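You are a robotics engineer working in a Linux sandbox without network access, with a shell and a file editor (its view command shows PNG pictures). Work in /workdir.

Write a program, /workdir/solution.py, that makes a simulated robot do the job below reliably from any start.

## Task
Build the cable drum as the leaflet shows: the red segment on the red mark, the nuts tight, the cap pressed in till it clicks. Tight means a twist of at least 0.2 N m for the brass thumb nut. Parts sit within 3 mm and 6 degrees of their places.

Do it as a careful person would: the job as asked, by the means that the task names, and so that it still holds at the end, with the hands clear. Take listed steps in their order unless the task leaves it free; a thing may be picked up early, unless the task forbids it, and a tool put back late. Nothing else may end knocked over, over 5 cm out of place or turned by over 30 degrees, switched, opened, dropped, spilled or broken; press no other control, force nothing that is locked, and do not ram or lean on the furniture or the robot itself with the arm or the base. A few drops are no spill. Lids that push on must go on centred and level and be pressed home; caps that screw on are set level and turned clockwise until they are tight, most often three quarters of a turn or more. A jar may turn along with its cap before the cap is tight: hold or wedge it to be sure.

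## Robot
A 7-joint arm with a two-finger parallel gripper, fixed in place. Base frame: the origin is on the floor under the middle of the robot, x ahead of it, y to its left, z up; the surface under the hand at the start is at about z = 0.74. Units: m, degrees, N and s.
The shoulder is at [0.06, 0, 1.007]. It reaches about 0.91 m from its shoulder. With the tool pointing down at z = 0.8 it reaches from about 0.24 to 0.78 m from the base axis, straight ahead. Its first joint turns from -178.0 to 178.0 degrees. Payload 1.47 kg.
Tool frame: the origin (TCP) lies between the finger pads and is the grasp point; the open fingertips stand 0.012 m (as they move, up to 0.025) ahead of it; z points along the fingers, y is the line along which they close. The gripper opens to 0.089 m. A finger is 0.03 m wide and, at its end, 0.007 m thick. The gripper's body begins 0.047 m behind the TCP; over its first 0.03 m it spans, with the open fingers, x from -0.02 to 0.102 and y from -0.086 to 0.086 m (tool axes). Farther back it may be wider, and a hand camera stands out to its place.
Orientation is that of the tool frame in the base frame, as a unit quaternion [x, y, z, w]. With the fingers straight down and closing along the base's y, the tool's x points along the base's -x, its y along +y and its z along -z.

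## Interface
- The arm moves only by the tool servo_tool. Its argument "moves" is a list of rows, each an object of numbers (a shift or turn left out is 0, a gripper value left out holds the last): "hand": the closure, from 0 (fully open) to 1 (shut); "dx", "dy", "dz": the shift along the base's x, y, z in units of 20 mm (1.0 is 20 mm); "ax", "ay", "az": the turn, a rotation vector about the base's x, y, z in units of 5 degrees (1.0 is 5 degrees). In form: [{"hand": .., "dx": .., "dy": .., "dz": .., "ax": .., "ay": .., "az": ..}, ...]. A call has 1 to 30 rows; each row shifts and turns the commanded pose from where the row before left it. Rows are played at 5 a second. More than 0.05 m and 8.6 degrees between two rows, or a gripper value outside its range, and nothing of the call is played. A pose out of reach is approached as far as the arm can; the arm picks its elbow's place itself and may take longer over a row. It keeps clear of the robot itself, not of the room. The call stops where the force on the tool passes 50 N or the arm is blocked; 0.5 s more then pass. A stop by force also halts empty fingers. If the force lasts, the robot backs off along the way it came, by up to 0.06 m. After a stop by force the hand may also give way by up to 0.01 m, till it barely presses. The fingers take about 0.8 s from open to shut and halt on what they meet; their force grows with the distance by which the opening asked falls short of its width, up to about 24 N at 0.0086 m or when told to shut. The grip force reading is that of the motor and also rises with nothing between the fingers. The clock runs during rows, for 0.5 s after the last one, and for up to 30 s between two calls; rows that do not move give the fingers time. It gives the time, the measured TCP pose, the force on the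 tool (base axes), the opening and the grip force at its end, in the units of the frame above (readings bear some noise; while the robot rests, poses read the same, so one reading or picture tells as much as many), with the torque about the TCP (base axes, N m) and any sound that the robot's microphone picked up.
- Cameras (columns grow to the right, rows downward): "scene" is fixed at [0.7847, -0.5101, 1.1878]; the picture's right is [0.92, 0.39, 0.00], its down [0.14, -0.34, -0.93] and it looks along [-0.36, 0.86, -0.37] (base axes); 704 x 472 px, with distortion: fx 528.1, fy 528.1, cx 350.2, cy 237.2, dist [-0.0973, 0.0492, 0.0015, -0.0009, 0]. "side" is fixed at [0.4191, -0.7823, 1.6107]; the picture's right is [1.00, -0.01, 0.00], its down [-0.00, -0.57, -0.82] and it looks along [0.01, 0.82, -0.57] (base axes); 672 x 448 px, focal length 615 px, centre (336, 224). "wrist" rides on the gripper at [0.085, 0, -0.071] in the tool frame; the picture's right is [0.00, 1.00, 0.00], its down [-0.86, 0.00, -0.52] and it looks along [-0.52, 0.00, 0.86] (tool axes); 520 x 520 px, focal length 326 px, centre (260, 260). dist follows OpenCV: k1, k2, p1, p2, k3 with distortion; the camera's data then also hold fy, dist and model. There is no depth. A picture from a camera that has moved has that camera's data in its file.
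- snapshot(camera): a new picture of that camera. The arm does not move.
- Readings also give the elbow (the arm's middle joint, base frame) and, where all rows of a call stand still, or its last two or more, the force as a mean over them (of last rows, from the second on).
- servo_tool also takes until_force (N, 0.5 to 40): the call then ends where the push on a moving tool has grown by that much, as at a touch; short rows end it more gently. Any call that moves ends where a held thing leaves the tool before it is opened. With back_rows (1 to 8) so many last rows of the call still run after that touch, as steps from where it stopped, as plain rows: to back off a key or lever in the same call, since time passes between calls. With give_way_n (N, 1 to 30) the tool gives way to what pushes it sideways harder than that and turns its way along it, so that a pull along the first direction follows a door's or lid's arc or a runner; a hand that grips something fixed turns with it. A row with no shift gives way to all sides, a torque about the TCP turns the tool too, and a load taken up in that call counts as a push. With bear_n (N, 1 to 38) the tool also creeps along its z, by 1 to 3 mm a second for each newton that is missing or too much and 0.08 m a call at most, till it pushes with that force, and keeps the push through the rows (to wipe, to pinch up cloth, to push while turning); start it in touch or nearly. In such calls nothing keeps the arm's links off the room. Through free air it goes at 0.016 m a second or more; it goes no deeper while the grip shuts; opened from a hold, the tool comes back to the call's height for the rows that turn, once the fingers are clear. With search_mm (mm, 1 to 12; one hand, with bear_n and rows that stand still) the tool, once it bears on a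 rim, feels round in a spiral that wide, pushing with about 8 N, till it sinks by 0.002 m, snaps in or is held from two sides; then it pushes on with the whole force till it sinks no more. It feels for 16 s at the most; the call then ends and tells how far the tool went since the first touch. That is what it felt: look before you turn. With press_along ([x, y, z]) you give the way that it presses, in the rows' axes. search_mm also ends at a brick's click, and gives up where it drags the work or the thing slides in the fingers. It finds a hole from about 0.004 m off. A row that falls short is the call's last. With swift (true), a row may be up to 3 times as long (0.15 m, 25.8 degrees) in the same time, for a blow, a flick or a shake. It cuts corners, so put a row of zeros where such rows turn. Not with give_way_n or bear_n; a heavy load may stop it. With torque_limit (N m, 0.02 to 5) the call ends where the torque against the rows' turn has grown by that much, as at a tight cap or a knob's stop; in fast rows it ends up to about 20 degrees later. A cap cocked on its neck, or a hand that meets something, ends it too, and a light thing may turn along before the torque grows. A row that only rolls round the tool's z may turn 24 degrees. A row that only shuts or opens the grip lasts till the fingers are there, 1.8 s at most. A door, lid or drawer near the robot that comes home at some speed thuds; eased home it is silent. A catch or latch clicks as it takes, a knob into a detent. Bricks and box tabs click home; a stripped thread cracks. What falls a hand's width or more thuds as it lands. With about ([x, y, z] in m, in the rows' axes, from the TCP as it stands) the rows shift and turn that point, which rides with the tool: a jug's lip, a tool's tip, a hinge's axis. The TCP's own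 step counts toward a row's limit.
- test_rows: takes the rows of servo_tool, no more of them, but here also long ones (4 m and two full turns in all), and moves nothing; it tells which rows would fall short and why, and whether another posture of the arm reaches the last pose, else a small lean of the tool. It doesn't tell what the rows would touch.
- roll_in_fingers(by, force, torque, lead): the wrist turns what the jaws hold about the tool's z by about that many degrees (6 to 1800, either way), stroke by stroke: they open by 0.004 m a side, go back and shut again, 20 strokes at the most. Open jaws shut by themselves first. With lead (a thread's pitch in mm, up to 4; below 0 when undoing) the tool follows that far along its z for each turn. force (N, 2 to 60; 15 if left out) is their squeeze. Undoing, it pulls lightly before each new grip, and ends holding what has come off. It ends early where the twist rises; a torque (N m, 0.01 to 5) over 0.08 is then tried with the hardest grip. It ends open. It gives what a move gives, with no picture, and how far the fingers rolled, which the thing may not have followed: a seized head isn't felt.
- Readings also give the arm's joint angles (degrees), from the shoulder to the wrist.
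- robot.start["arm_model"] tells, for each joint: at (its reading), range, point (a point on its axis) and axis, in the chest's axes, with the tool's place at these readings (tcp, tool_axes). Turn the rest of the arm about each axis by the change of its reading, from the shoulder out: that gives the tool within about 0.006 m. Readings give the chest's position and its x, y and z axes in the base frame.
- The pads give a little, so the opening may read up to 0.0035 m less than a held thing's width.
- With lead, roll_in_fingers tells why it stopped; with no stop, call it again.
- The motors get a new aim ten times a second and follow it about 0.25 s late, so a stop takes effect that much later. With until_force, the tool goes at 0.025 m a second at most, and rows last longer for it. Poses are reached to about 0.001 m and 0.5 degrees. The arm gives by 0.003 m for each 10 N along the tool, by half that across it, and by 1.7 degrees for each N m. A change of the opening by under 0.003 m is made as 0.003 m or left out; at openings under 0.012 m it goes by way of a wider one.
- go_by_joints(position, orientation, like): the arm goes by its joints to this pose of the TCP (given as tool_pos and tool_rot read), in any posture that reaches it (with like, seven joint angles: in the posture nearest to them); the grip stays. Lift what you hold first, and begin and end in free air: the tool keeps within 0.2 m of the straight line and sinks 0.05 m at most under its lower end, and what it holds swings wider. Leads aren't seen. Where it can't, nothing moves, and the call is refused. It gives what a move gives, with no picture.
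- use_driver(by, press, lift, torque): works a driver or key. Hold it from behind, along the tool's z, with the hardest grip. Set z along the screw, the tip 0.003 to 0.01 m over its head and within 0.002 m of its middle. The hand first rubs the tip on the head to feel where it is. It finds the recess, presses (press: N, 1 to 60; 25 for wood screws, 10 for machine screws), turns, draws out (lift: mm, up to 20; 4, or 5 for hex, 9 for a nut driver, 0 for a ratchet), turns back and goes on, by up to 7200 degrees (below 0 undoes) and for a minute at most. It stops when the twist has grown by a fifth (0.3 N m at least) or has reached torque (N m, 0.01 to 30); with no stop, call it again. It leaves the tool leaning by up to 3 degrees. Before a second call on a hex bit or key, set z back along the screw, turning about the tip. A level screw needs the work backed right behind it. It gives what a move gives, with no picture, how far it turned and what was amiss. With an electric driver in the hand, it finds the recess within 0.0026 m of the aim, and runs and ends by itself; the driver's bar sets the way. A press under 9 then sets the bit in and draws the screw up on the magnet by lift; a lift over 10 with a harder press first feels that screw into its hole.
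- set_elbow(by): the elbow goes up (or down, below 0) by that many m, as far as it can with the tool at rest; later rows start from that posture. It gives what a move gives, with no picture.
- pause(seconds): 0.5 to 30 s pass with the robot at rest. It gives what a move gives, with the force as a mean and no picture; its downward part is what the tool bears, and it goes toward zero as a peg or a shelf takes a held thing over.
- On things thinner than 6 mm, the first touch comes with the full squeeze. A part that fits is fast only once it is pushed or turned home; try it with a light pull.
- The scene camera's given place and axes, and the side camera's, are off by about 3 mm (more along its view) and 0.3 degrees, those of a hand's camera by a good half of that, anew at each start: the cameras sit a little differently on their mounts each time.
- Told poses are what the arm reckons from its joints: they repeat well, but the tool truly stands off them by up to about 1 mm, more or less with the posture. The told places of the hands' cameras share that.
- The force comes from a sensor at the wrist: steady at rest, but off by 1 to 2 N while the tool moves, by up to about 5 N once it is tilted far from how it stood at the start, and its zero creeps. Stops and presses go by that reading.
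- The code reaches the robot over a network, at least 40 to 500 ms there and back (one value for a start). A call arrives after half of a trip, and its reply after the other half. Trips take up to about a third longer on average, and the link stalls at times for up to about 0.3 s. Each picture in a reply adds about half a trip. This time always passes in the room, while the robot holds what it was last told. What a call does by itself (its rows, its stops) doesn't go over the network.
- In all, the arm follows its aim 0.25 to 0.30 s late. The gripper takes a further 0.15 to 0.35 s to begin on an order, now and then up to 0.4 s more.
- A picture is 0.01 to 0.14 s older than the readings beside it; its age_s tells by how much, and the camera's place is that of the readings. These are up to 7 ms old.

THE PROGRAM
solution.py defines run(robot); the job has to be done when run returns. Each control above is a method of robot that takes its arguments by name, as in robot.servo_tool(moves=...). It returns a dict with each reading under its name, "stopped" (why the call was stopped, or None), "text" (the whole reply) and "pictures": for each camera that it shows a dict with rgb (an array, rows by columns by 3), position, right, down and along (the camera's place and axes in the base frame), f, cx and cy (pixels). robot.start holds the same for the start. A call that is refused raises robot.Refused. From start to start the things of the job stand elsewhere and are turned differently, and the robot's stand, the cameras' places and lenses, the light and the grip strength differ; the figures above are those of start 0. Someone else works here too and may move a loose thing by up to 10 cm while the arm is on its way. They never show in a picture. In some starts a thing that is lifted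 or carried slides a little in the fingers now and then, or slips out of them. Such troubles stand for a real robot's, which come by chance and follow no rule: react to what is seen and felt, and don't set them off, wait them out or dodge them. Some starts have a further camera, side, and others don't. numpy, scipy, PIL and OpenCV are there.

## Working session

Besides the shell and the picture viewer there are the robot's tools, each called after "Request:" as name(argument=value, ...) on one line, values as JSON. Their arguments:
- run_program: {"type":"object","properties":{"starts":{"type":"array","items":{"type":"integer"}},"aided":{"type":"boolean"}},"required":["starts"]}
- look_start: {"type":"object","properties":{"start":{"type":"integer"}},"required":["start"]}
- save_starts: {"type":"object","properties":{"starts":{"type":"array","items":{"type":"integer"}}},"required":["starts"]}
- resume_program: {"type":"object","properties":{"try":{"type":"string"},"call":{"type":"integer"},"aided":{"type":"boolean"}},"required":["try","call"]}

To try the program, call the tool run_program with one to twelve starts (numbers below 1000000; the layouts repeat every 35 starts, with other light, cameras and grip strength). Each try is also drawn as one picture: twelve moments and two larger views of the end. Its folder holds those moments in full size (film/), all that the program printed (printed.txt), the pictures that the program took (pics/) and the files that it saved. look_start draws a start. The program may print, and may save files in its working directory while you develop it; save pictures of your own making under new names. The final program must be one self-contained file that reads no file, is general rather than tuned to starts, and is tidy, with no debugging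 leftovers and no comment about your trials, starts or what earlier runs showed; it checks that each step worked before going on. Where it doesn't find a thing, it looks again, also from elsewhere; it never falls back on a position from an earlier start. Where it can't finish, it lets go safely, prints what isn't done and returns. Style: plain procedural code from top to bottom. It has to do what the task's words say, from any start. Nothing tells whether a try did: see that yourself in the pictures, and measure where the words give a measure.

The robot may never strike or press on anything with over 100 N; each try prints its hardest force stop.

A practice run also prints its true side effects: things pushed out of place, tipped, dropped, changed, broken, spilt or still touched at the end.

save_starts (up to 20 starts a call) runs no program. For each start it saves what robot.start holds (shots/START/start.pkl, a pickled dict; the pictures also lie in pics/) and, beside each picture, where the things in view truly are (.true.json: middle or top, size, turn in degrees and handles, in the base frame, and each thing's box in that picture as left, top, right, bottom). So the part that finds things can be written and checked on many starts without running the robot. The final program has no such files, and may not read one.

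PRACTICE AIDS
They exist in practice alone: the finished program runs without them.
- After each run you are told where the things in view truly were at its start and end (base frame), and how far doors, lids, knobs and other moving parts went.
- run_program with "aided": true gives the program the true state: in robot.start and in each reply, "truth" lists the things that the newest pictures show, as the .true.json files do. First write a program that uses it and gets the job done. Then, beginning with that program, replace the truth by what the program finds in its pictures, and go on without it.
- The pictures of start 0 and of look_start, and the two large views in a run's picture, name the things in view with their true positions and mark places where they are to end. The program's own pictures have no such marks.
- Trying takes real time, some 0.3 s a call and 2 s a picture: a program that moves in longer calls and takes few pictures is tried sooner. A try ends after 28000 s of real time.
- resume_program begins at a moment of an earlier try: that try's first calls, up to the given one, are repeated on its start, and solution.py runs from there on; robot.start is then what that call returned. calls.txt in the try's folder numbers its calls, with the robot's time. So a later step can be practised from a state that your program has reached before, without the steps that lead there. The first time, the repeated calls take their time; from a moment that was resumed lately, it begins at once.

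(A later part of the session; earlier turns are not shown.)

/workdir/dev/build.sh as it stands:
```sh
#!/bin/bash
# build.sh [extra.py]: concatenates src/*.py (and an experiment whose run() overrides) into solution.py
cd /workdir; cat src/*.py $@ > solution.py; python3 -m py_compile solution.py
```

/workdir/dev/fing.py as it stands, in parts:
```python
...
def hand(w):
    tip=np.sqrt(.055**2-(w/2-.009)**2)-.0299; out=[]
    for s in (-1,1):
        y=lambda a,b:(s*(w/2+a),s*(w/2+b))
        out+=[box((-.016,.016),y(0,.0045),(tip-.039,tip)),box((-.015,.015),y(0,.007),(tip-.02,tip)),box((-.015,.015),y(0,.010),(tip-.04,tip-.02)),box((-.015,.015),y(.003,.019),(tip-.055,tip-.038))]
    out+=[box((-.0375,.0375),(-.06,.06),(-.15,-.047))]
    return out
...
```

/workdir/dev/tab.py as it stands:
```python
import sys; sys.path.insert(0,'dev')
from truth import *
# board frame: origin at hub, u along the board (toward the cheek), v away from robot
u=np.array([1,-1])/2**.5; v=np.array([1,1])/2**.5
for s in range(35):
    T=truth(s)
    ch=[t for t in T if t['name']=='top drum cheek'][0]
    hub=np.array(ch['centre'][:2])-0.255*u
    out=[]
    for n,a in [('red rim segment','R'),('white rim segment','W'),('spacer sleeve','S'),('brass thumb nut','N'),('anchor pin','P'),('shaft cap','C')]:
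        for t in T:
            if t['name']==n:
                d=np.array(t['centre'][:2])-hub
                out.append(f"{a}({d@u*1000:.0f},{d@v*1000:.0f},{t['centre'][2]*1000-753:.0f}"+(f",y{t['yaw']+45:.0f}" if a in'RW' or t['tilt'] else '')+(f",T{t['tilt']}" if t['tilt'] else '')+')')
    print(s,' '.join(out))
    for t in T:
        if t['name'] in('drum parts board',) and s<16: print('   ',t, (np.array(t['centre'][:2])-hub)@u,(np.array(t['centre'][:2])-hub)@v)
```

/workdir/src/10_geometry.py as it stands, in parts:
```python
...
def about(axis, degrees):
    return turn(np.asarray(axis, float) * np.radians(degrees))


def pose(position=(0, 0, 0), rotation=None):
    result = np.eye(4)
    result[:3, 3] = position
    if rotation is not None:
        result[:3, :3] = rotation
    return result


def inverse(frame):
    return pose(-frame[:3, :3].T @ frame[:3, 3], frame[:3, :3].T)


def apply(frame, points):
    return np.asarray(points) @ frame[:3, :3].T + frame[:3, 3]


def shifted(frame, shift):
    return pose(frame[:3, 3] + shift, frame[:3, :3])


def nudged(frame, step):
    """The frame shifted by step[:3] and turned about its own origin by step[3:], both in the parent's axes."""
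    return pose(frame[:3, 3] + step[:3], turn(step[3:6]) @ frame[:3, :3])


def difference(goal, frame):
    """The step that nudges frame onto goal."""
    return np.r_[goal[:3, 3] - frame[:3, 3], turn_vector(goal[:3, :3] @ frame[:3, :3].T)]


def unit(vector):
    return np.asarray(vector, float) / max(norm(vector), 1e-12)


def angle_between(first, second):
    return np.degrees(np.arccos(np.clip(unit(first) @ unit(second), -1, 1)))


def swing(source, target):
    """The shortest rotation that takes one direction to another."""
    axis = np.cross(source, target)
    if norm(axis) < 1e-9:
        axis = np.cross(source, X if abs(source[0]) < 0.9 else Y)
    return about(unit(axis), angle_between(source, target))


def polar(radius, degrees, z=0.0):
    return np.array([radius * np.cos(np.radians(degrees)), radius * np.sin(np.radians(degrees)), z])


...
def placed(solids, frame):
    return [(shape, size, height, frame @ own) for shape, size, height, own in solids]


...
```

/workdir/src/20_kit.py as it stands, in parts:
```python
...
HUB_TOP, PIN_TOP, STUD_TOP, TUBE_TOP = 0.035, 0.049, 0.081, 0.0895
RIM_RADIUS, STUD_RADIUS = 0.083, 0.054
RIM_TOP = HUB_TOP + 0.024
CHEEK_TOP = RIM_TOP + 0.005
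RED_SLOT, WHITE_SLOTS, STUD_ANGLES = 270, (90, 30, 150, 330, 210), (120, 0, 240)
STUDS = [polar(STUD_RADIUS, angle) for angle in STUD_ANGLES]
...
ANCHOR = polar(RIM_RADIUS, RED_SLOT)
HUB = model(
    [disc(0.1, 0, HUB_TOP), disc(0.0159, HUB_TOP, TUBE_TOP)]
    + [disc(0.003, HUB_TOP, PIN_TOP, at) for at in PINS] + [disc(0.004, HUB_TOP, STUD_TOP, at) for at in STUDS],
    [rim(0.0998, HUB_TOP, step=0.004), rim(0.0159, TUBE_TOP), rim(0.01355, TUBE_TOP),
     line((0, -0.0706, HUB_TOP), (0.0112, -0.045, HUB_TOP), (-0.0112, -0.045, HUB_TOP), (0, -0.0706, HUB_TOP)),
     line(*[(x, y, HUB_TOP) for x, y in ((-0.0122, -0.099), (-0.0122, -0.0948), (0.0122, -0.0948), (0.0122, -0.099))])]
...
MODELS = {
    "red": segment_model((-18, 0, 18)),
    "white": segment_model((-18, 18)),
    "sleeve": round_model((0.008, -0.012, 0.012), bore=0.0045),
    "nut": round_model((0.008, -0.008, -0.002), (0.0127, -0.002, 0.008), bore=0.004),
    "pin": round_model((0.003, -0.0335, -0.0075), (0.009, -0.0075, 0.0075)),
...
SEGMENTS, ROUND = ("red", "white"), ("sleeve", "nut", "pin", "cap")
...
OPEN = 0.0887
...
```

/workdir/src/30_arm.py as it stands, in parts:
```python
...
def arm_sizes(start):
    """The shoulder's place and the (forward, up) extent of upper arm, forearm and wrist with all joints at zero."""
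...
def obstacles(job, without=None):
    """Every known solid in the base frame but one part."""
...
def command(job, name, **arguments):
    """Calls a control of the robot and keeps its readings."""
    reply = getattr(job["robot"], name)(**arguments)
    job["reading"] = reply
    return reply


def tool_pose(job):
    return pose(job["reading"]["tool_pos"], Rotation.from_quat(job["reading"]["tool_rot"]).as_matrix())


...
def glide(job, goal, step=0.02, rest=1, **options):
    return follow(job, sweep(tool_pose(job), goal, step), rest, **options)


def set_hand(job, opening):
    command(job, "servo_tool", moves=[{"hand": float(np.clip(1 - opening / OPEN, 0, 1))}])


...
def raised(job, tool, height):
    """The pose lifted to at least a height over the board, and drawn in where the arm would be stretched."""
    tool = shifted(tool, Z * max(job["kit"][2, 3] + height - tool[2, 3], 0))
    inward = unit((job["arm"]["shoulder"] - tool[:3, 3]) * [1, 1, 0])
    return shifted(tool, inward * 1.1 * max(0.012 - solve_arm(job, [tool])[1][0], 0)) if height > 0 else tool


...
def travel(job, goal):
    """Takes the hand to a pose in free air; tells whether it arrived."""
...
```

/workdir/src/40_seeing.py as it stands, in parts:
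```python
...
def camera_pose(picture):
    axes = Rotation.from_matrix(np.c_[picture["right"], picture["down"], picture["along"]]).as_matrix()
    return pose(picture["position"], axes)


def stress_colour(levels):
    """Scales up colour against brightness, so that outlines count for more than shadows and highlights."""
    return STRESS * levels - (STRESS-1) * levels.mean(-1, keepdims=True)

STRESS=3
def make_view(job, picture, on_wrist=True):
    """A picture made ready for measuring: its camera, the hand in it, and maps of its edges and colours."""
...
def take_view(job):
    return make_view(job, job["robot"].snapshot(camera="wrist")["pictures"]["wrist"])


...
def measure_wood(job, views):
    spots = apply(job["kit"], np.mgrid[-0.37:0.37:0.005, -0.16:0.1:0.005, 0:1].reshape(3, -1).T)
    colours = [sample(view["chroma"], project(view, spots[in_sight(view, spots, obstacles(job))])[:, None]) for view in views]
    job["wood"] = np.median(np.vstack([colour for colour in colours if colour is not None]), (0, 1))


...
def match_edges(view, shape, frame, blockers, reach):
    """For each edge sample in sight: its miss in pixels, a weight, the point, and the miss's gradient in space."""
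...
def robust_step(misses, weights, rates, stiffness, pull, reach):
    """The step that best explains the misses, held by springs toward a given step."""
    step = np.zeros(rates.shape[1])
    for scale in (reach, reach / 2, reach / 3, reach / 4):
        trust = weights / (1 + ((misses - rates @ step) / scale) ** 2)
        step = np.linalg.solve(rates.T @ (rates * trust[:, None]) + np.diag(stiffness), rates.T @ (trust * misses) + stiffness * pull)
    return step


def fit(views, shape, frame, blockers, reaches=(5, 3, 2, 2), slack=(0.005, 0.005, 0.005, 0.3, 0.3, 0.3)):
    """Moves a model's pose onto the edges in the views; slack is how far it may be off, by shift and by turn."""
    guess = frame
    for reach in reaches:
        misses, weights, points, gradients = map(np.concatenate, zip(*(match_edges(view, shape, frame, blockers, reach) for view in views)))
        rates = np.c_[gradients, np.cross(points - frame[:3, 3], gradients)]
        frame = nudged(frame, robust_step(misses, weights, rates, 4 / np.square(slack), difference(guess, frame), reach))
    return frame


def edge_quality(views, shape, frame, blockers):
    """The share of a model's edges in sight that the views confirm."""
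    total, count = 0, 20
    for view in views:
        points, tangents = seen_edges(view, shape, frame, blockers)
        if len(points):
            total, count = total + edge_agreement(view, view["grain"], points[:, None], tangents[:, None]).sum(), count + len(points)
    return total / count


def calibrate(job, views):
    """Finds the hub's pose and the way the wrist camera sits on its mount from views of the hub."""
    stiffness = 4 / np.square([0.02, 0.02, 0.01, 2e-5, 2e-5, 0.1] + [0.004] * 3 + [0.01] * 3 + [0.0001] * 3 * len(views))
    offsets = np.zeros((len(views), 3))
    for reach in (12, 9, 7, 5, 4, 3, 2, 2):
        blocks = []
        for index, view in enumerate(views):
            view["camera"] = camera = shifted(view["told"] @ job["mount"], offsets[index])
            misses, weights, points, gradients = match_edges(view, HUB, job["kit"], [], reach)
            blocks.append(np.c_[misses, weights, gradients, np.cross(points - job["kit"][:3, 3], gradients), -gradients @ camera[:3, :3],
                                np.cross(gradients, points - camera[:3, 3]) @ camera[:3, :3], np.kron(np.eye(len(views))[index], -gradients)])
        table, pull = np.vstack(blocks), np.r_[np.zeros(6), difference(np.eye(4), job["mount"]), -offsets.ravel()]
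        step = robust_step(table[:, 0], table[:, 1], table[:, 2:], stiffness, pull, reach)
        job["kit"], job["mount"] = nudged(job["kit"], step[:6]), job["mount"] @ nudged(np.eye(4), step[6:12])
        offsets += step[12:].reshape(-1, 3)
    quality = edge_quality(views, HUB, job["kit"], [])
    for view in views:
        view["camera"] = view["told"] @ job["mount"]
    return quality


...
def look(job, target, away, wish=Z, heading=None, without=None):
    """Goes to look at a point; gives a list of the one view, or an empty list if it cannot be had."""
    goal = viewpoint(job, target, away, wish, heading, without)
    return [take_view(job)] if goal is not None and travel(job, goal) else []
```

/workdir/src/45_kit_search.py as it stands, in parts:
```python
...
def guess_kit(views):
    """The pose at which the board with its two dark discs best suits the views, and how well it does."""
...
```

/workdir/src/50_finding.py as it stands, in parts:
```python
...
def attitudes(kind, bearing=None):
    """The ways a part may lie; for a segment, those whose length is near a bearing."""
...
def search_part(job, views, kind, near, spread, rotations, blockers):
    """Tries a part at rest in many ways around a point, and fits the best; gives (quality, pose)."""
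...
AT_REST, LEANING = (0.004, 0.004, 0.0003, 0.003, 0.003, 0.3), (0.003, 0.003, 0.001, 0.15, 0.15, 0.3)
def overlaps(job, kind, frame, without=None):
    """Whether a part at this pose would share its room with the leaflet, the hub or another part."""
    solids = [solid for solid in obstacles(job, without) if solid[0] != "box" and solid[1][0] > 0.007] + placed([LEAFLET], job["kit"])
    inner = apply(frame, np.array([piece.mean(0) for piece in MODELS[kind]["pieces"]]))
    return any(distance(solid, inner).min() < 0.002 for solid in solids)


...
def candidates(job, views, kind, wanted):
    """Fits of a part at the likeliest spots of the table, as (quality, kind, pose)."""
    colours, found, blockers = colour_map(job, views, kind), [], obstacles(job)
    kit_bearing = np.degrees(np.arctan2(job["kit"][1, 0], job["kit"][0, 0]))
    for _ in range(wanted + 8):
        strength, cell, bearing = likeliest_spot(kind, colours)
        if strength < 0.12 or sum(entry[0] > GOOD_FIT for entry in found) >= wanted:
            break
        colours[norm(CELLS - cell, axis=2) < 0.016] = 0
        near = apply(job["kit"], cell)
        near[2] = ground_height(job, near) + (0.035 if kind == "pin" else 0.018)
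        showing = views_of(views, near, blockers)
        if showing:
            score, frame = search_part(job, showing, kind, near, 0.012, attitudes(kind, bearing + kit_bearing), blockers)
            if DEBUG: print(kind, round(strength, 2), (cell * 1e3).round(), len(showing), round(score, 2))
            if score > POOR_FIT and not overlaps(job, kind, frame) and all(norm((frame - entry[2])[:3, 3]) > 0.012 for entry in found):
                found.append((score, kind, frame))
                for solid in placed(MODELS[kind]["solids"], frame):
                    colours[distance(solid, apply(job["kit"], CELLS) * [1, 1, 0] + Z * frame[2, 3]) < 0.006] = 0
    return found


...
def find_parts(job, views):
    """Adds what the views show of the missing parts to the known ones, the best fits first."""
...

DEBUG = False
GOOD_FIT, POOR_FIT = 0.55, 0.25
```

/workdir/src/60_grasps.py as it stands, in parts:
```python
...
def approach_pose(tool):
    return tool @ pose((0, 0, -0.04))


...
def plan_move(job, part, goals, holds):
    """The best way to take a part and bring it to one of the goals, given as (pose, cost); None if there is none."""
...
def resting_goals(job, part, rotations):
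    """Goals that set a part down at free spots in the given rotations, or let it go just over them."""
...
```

```bash
cd /workdir && python3 - <<'E'
p='/workdir/src/40_seeing.py'; s=open(p).read()
s=s.replace("+ np.diag(stiffness), rates.T @ (trust * misses) + stiffness * pull)","+ stiffness, rates.T @ (trust * misses) + stiffness @ pull)")
a=s.index("def fit("); b=s.index("def edge_quality")
s=s[:a]+'''def fit(views, shape, frame, blockers, reaches, slack, axes=np.eye(3)):
    """Moves a model's pose onto the edges in the views; slack is how far it may be off along and about the axes."""
    guess, springs = frame, np.kron(np.eye(2), axes) * 2 / slack
    for reach in reaches:
        misses, weights, points, gradients = map(np.concatenate, zip(*(match_edges(view, shape, frame, blockers, reach) for view in views)))
        rates = np.c_[gradients, np.cross(points - frame[:3, 3], gradients)]
        frame = nudged(frame, robust_step(misses, weights, rates, springs @ springs.T, difference(guess, frame), reach))
    return frame


'''+s[b:]
s=s.replace("stiffness = 4 / np.square([0.02, 0.02, 0.01, 2e-5, 2e-5, 0.1] + [0.004] * 3 + [0.01] * 3 + [0.0001] * 3 * len(views))","stiffness = np.diag(4 / np.square([0.02, 0.02, 0.01, 2e-5, 2e-5, 0.1] + [0.004] * 3 + [0.01] * 3 + [0.0001] * 3 * len(views)))")
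s=s.replace("return STRESS * levels - (STRESS-1) * levels.mean(-1, keepdims=True)\n\nSTRESS=3\n","return 3 * levels - 2 * levels.mean(-1, keepdims=True)\n\n\n")
s=s.replace('''    return make_view(job, job["robot"].snapshot(camera="wrist")["pictures"]["wrist"])''','''    reply = job["robot"].snapshot(camera="wrist")
    view = make_view(job, reply["pictures"]["wrist"])
    keep_view(job, reply, view)  #D
    return view''')
open(p,'w').write(s)
p='/workdir/src/30_arm.py'; s=open(p).read()
s=s.replace('''    job["reading"] = reply
''','''    job["reading"] = reply
    log_call(job, name, arguments, reply)  #D
''')
s=s.replace('''def set_hand(''','''def settle(job, goal):
    """Brings the tool onto a nearby pose as exactly as the arm allows."""
    for _ in range(4):
        error = difference(goal, tool_pose(job))
        log("   settle", mm(error))  #D
        if norm(error[:3]) < 0.0003 and norm(error[3:]) < 0.006:
            break
        glide(job, goal, 0.008, 2)


def set_hand(''')
open(p,'w').write(s)
p='/workdir/src/50_finding.py'; s=open(p).read()
s=s.replace("            if DEBUG: print(kind, round(strength, 2), (cell * 1e3).round(), len(showing), round(score, 2))\n","            log('   seed', kind, round(strength, 2), (cell * 1e3).round(), len(showing), round(score, 2))  #D\n").replace("DEBUG = False\n","")
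open(p,'w').write(s)
E
cat > src/01_debug.py <<'E'
import pickle, time  #D
np.set_printoptions(precision=2, suppress=True, linewidth=200)  #D
LOG = {"file": None, "views": 0, "t": 0}  #D
def log(*words):  #D
    if LOG["file"]: print(f"{LOG['t']:.0f}", *words, file=LOG["file"], flush=True)  #D
def mm(step): return f"{np.round(step[:3] * 1e3, 1)}" + (f"{np.round(np.degrees(step[3:]), 1)}" if len(step) > 3 else "")  #D
def where(job, frame):  #D
    f = inverse(job["kit"]) @ frame  #D
    return f"{(f[:3, 3] * 1e3).round(1)} tilt {angle_between(f[:3, 2], Z):.0f} yaw {np.degrees(np.arctan2(f[1, 0], f[0, 0])):.0f}"  #D
def log_call(job, name, arguments, r):  #D
    LOG["t"] = r["t"]; LOG["calls"] = LOG.get("calls", 0) + 1  #D
    extra = {k: v for k, v in r.items() if k not in ("t", "tool_pos", "tool_rot", "wrist_force", "torque", "opening", "grasp_force", "joint angles", "elbow", "text", "pictures", "truth", "chest position", "chest axes") and v is not None}  #D
    options = {k: v for k, v in arguments.items() if k not in ("moves", "orientation", "position")}  #D
    if extra or options: log("      call", LOG["calls"], name, options, "F", r["wrist_force"], "T", r["torque"], "op", r["opening"], extra)  #D
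def keep_view(job, reply, view):  #D
    LOG["views"] += 1; LOG["calls"] = LOG.get("calls", 0) + 1; view["n"] = LOG["views"]  #D
    picture = dict(reply["pictures"]["wrist"]); picture["rgb"] = cv2.imencode(".png", picture["rgb"])[1]  #D
    state = {k: v for k, v in job.items() if k not in ("robot", "reading")}; state["reading"] = {k: v for k, v in job["reading"].items() if k not in ("pictures", "truth")}  #D
    with open("views.pkl", "ab") as f: pickle.dump((picture, state, reply.get("truth")), f)  #D
E
cat > src/70_handling.py <<'E'


# ---------------------------------------------------------------- taking and setting down

def inspect(job, part):
    """Looks closely at a loose part from two sides and renews its pose; gives the views, or none if it is not there."""
    kind, target = part["kind"], part["pose"][:3, 3]
    away, outward = 0.19 if kind in SEGMENTS else 0.15, unit((target - job["arm"]["shoulder"]) * [1, 1, 0])
    views = look(job, target, away, Z, outward, part)
    views += look(job, target, away, unit(Z + 0.7 * np.cross(outward, Z)), about(Z, -50) @ outward, part)
    if not views:
        return []
    score, frame = search_part(job, views, kind, target, 0.012, attitudes(kind), obstacles(job, part))
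    log(" inspect", kind, [v["n"] for v in views], round(score, 2), where(job, frame), "moved", mm(frame[:3, 3] - target))  #D
    if score < SURE_FIT or overlaps(job, kind, frame, part):
        return []
    part["pose"] = frame
    return views


SURE_FIT = 0.33


def take(job, part, plan, views):
    """Grips a part as planned, after a last look at it, and lifts it; tells whether it is in the hand."""
    kind, hold, blockers = part["kind"], plan["hold"], obstacles(job, part)
    set_hand(job, hold["width"] + plan["gap"])
    if not travel(job, approach_pose(plan["source"] @ hold["tool"])):
        return False
    view = take_view(job)
    frame = fit([view], MODELS[kind], plan["source"], blockers, (5, 3, 2), (0.001, 0.001, 0.0001, 0.002, 0.002, 0.01))
    score = edge_quality([view], MODELS[kind], frame, blockers)
    log(" last look", view["n"], round(score, 2), mm(difference(frame, plan["source"])))  #D
    if score < 0.25:
        return False
    goal = frame @ hold["tool"]
    glide(job, goal @ pose((0, 0, -0.012)), 0.01, until_force=8)
    glide(job, goal, 0.005, 2, until_force=8)
    log(" at grasp", mm(difference(goal, tool_pose(job))))  #D
    if norm(difference(goal, tool_pose(job))[:3]) > 0.003:
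        glide(job, approach_pose(goal))
        return False
    set_hand(job, 0)
    log(" gripped", job["reading"]["opening"], job["reading"]["grasp_force"], job["reading"]["wrist_force"])  #D
    job["held"], job["grip"] = part, inverse(tool_pose(job)) @ frame
    job["grip"][1, 3] = inverse(hold["tool"])[1, 3]
    if abs(job["reading"]["opening"] + 0.001 - hold["width"]) > 0.004:
        let_go(job, hold["width"])
        return False
    glide(job, shifted(tool_pose(job), Z * 0.035), 0.012)
    return is_holding(job)


def is_holding(job):
    """Whether the fingers still have the part; if not, it is forgotten, to be searched for anew."""
    if job["held"] and job["reading"]["opening"] < 0.004:
        log(" LOST")  #D
        job["parts"], job["held"] = [part for part in job["parts"] if part is not job["held"]], None
    return job["held"] is not None


def let_go(job, width):
    """Opens the fingers a little and draws them back."""
    job["held"]["pose"], job["held"] = tool_pose(job) @ job["grip"], None
    set_hand(job, width + RELEASE_GAP)
    glide(job, approach_pose(tool_pose(job)), 0.008)


def measure_grip(job, view):
    """Renews where the part sits between the fingers; gives the quality of that fit."""
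    shape, blockers, tool = MODELS[job["held"]["kind"]], obstacles(job), view["tool"]
    frame = fit([view], shape, tool @ job["grip"], blockers, (8, 6, 4, 3, 2, 2), (0.002, 0.001, 0.0003, 0.01, 0.03, 0.01), tool[:3, :3])
    score = edge_quality([view], shape, frame, blockers)
    log("  grip", view["n"], round(score, 2), mm(difference(inverse(tool) @ frame, job["grip"])))  #D
    job["grip"] = inverse(tool) @ frame
    return score


def tool_for(job, target):
    """The tool pose that puts the held part at a pose, leaving a round part's spin as it falls."""
    if job["held"]["kind"] in ROUND:
        held = tool_pose(job) @ job["grip"]
        target = pose(target[:3, 3], swing(held[:3, 2], target[:3, 2]) @ held[:3, :3])
    return target @ inverse(job["grip"])


def set_down(job, plan):
    """Carries the held part to the planned place of rest and leaves it there."""
    goal = plan["target"] @ inverse(job["grip"])
    if not (travel(job, shifted(goal, Z * 0.025)) and is_holding(job)):
        return False
    measure_grip(job, take_view(job))
    glide(job, tool_for(job, plan["target"]), 0.006, 2, until_force=5)
    let_go(job, plan["hold"]["width"])
    return True


def move_aside(job, part, views):
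    """Brings a part that cannot be built in as it lies to a free spot, upright or a step nearer to that."""
    kind = part["kind"]
    if kind in SEGMENTS:
        stages = [[about(Z, yaw) @ about(X, tilt) for yaw in range(0, 360, 30) for tilt in tilts] for tilts in ((0,), (-40, 40))]
    else:
        stages = [[np.eye(3)], [about(Z, yaw) @ about(X, 90) for yaw in range(0, 360, 30)]][kind == "pin":]
    for rotations in stages:
        plan = plan_move(job, part, resting_goals(job, part, rotations), HOLDS[kind])
        log(" aside plan", plan and (round(plan["cost"], 2), {k: v for k, v in plan["hold"].items() if k != "tool"}, where(job, plan["target"])))  #D
        if plan:
            return take(job, part, plan, views) and set_down(job, plan)
    return False
E
cat > src/80_job.py <<'E'


# ---------------------------------------------------------------- building

SEATS = ([("red", pose(polar(RIM_RADIUS, RED_SLOT, RIM_TOP - 0.012), about(Z, RED_SLOT - 90)))]
         + [("white", pose(polar(RIM_RADIUS, slot, RIM_TOP - 0.012), about(Z, slot - 90))) for slot in WHITE_SLOTS]
         + [("sleeve", pose(stud + Z * (RIM_TOP - 0.012))) for stud in STUDS] + [("cheek", pose(Z * CHEEK_TOP))]
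         + [("nut", pose(stud + Z * (CHEEK_TOP + 0.008))) for stud in STUDS]
         + [("pin", pose(ANCHOR + Z * (CHEEK_TOP + 0.0075))), ("cap", pose(Z * (TUBE_TOP + 0.005)))])
HOVER = {"red": 0.027, "white": 0.027, "sleeve": 0.05, "cheek": 0.035, "nut": 0.021, "pin": 0.03, "cap": 0.014}


def line_up(job, target):
    """Holds the part over its seat by what the camera shows of both; gives the seat as seen, or None."""
    kind = job["held"]["kind"]
    for _ in range(4):
        view = take_view(job)
        measure_grip(job, view)
        held = placed(MODELS[kind]["solids"], view["tool"] @ job["grip"])
        built = [solid for part in job["parts"] if part["built"] for solid in placed(MODELS[part["kind"]]["solids"], part["pose"])]
        kit = fit([view], HUB, job["kit"], held + built, (4, 3, 2), (0.0003, 0.0003, 0.00005, 1e-4, 1e-4, 0.001))
        seat = kit @ inverse(job["kit"]) @ target
        goal = tool_for(job, shifted(seat, Z * HOVER[kind]))
        error = difference(shifted(seat, Z * HOVER[kind]), view["tool"] @ job["grip"])
        log("  line up", mm(difference(kit, job["kit"])), round(edge_quality([view], HUB, kit, held + built), 2), "off", mm(error))  #D
        if norm(error[:2]) < 0.0005 and norm(difference(goal, view["tool"])[3:]) < 0.012:
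            break
        settle(job, goal)
    return seat


def build_in(job, plan):
    """Carries the held part to its seat and puts it home."""
    part, kind = job["held"], job["held"]["kind"]
    if not (travel(job, shifted(plan["target"], Z * HOVER[kind]) @ inverse(job["grip"])) and is_holding(job)):
        return False
    seat = line_up(job, plan["target"])
    goal = tool_for(job, seat)
    start = tool_pose(job)
    for height in (0.016, 0.008, -0.002) if kind != "nut" else (0.012,):
        if not glide(job, shifted(goal, Z * height), 0.004, 1, until_force=6):
            break
        log("  down", mm(difference(goal, tool_pose(job))), job["reading"]["wrist_force"])  #D
    log("  end", mm(difference(goal, tool_pose(job))), job["reading"]["wrist_force"])  #D
    if kind == "nut":
        for _ in range(3):
            r = command(job, "roll_in_fingers", by=1800, force=20, torque=0.3, lead=1.25)
            log(r["text"], mm(difference(goal, tool_pose(job))))
            take_view(job)
    if kind == "cap":
        r = command(job, "servo_tool", moves=[{}] * 12, bear_n=36)
        log(r["text"], mm(difference(goal, tool_pose(job))))
    let_go(job, plan["hold"]["width"])
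    view = take_view(job)
    part["pose"], part["built"] = plan["target"], True
    return True


def fitting_holds(kind):
    """The holds with which a part can be built in."""
    upright = [hold for hold in HOLDS[kind] if abs(hold["tool"][2, 1]) < 0.1]
    return [hold for hold in upright if hold["tilt"] == 0] if kind in ("nut", "cap") else upright


def do_step(job, kind, seat):
    for attempt in range(5):
        loose = [part for part in job["parts"] if part["kind"] == kind and not part["built"]]
        if not loose:
            find_parts(job, survey(job))
            continue
        part = min(loose, key=lambda part: part.get("tries", 0))
        part["tries"] = part.get("tries", 0) + 1
        if kind == "cheek":
            views = look(job, part["pose"][:3, 3], 0.25, Z, job["kit"][:3, 1], part)
            part["pose"] = fit(views, MODELS[kind], part["pose"], [], (8, 5, 3, 2), AT_REST)
            log(" cheek", where(job, part["pose"]))
        else:
            views = inspect(job, part)
        if not views:
            job["parts"] = [other for other in job["parts"] if other is not part]
            continue
        heights = (0, 0.012, 0.024) if kind == "sleeve" else (0,)
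        t0 = time.process_time()  #D
        plan = plan_move(job, part, [(shifted(job["kit"] @ seat, Z * height), height * 50) for height in heights], fitting_holds(kind))
        log(" plan", round(time.process_time() - t0, 1), plan and (round(plan["cost"], 2), {k: v for k, v in plan["hold"].items() if k != "tool"}, where(job, plan["target"] @ plan["hold"]["tool"])))  #D
        if plan is None:
            move_aside(job, part, views)
        elif take(job, part, plan, views) and build_in(job, plan):
            return True
        if job["held"]:
            return False
    return False


SURVEY = [(-0.2, 0.03), (-0.36, 0.07), (-0.42, -0.07), (-0.3, -0.08), (-0.38, -0.2), (-0.25, -0.2), (-0.12, -0.2),
          (0.01, -0.2), (0.14, -0.2), (0.27, -0.19), (0.4, -0.17)]


def survey(job):
    set_hand(job, OPEN)
    return [view for spot in SURVEY for view in look(job, apply(job["kit"], (*spot, 0)), 0.25, Z, job["kit"][:3, 1])]


def locate_kit(job):
    start = job["robot"].start
    job["kit"], _ = guess_kit([make_view(job, picture) for picture in start["pictures"].values()])
    job["parts"] = [{"kind": "cheek", "pose": job["kit"] @ CHEEK_REST, "built": False}]
    hub, (right, back, _) = apply(job["kit"], Z * 0.04), job["kit"][:3, :3].T
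    views = look(job, hub, 0.27, Z, back)
    job["kit"] = fit(views, LAYOUT, job["kit"], [], (20, 14, 8, 5, 3), (0.01, 0.01, 0.001, 1e-4, 1e-4, 0.1))
    for away, wish, heading in ((0.2, right + 1.5 * Z, right), (0.17, back + 3 * Z, back), (0.2, 1.5 * Z - right, -right)):
        views += look(job, hub, away, wish, heading)
    score = calibrate(job, views)
    log("kit", round(score, 2), job["kit"][:3, 3] * 1e3, mm(difference(job["mount"], np.eye(4))))  #D
    job["parts"][0]["pose"] = job["kit"] @ CHEEK_REST
    measure_wood(job, views)
    return score > 0.5


def run(robot):
    LOG["file"] = open("log.txt", "w")  #D
    start = robot.start
    job = {"robot": robot, "reading": start, "arm": arm_sizes(start), "parts": [], "held": None, "mount": np.eye(4)}
    job["camera_on_tool"] = inverse(tool_pose(job)) @ camera_pose(start["pictures"]["wrist"])
    if not locate_kit(job):
        return
    find_parts(job, survey(job))
    for part in job["parts"]: log("found", part["kind"], round(part.get("score", 0), 2), where(job, part["pose"]))  #D
    for kind, seat in SEATS:
        log("STEP", kind, round(time.process_time()))  #D
        if not do_step(job, kind, seat):
            print("Not done:", kind)
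            break
    glide(job, raised(job, tool_pose(job), 0.2))
E
dev/build.sh && python3 -c "import solution"; python3 dev/tab.py | grep -E '^(0|3|6|10) '
```

```text
0 R(-190,-25,12,y2) W(-276,-45,12,y-91) W(-190,54,12,y-2) W(-388,52,10,y145,T18) W(-190,-105,12,y1) W(-347,-104,12,y-91) S(-295,-164,13) S(-219,-152,13) S(-294,37,13) N(-39,-147,8) N(85,-134,8) N(195,-159,8) P(336,-139,23) C(261,-140,10)
3 R(-190,-25,12,y2) W(-333,-5,12,y183) W(-190,54,12,y-2) W(-356,69,12,y-135) W(-190,-106,12,y1) W(-368,-93,12,y59) S(-234,-192,-5,y3,T90) S(-48,-139,13) S(-2,-187,-5,y178,T90) N(65,-139,8) N(145,-132,8) N(185,-138,8) P(350,-152,22,y-38,T6) C(287,-144,10)
6 R(-190,-25,12,y2) W(-318,-25,12,y-3) W(-190,54,12,y-2) W(-346,91,12,y92) W(-190,-105,12,y1) W(-361,-105,12,y154) S(-258,-150,13) S(-120,-175,-1) S(-186,-163,13) N(70,-151,8) N(125,-139,8) N(-58,-131,8) P(335,-138,23) C(268,-143,10)
10 R(-190,-25,12,y2) W(-349,-156,12,y-6) W(-190,54,12,y-2) W(-371,123,5,y0,T27) W(-190,-105,12,y1) W(-322,-83,12,y-2) S(-286,37,13) S(-132,-162,13) S(-13,-175,-1) N(45,-131,8) N(124,-138,8) N(204,-150,8) P(335,-138,23) C(259,-140,10)
```

Request:
run_program(starts=[0], aided=true)

```text
start 0: the program ran to its end; ended at 360 s after 181 calls; force stops 0; side effects: none; picture: runs/007_start0/film.png
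truly, at the start (base frame, m): red rim segment middle [0.355, 0.433, 0.765], turned -43.0 degrees; white rim segment middle [0.28, 0.48, 0.765], turned -136.0 degrees; white rim segment middle [0.411, 0.489, 0.765], turned -47.0 degrees; white rim segment middle [0.269, 0.628, 0.763], turned 100.0 degrees; white rim segment middle [0.298, 0.376, 0.765], turned -44.0 degrees; white rim segment middle [0.188, 0.488, 0.765], turned -136.0 degrees; top drum cheek middle [0.687, 0.136, 0.771], turned -45.0 degrees; spacer sleeve middle [0.182, 0.409, 0.766], turned 127.0 degrees; spacer sleeve middle [0.244, 0.364, 0.766], turned 123.0 degrees; spacer sleeve middle [0.325, 0.551, 0.766], turned -119.0 degrees; anchor pin middle [0.646, -0.019, 0.776], turned -45.0 degrees; brass thumb nut middle [0.375, 0.24, 0.761], turned -72.0 degrees; brass thumb nut middle [0.472, 0.161, 0.761], turned 71.0 degrees; brass thumb nut middle [0.532, 0.066, 0.761], turned 120.0 degrees; shaft cap middle [0.592, 0.033, 0.763], turned -45.0 degrees; drum hub middle [0.507, 0.316, 0.798], turned -45.0 degrees
truly, at the end (base frame, m): red rim segment middle [0.452, 0.261, 0.799], turned -45.0 degrees; white rim segment middle [0.286, 0.475, 0.765], turned -134.0 degrees; white rim segment middle [0.337, 0.437, 0.765], turned -45.0 degrees; white rim segment middle [0.563, 0.372, 0.799], turned 135.0 degrees; white rim segment middle [0.581, 0.289, 0.813], turned 70.0 degrees; white rim segment middle [0.236, 0.476, 0.765], turned -141.0 degrees; top drum cheek middle [0.687, 0.136, 0.771], turned -45.0 degrees; spacer sleeve middle [0.182, 0.409, 0.766], turned 127.0 degrees; spacer sleeve middle [0.244, 0.364, 0.766], turned 123.0 degrees; spacer sleeve middle [0.325, 0.551, 0.766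], turned -119.0 degrees; anchor pin middle [0.646, -0.019, 0.776], turned -45.0 degrees; brass thumb nut middle [0.375, 0.24, 0.761], turned -72.0 degrees; brass thumb nut middle [0.472, 0.161, 0.761], turned 71.0 degrees; brass thumb nut middle [0.532, 0.066, 0.761], turned 120.0 degrees; shaft cap middle [0.592, 0.033, 0.763], turned -45.0 degrees; drum hub middle [0.507, 0.316, 0.798], turned -45.0 degrees
Not done: white
```

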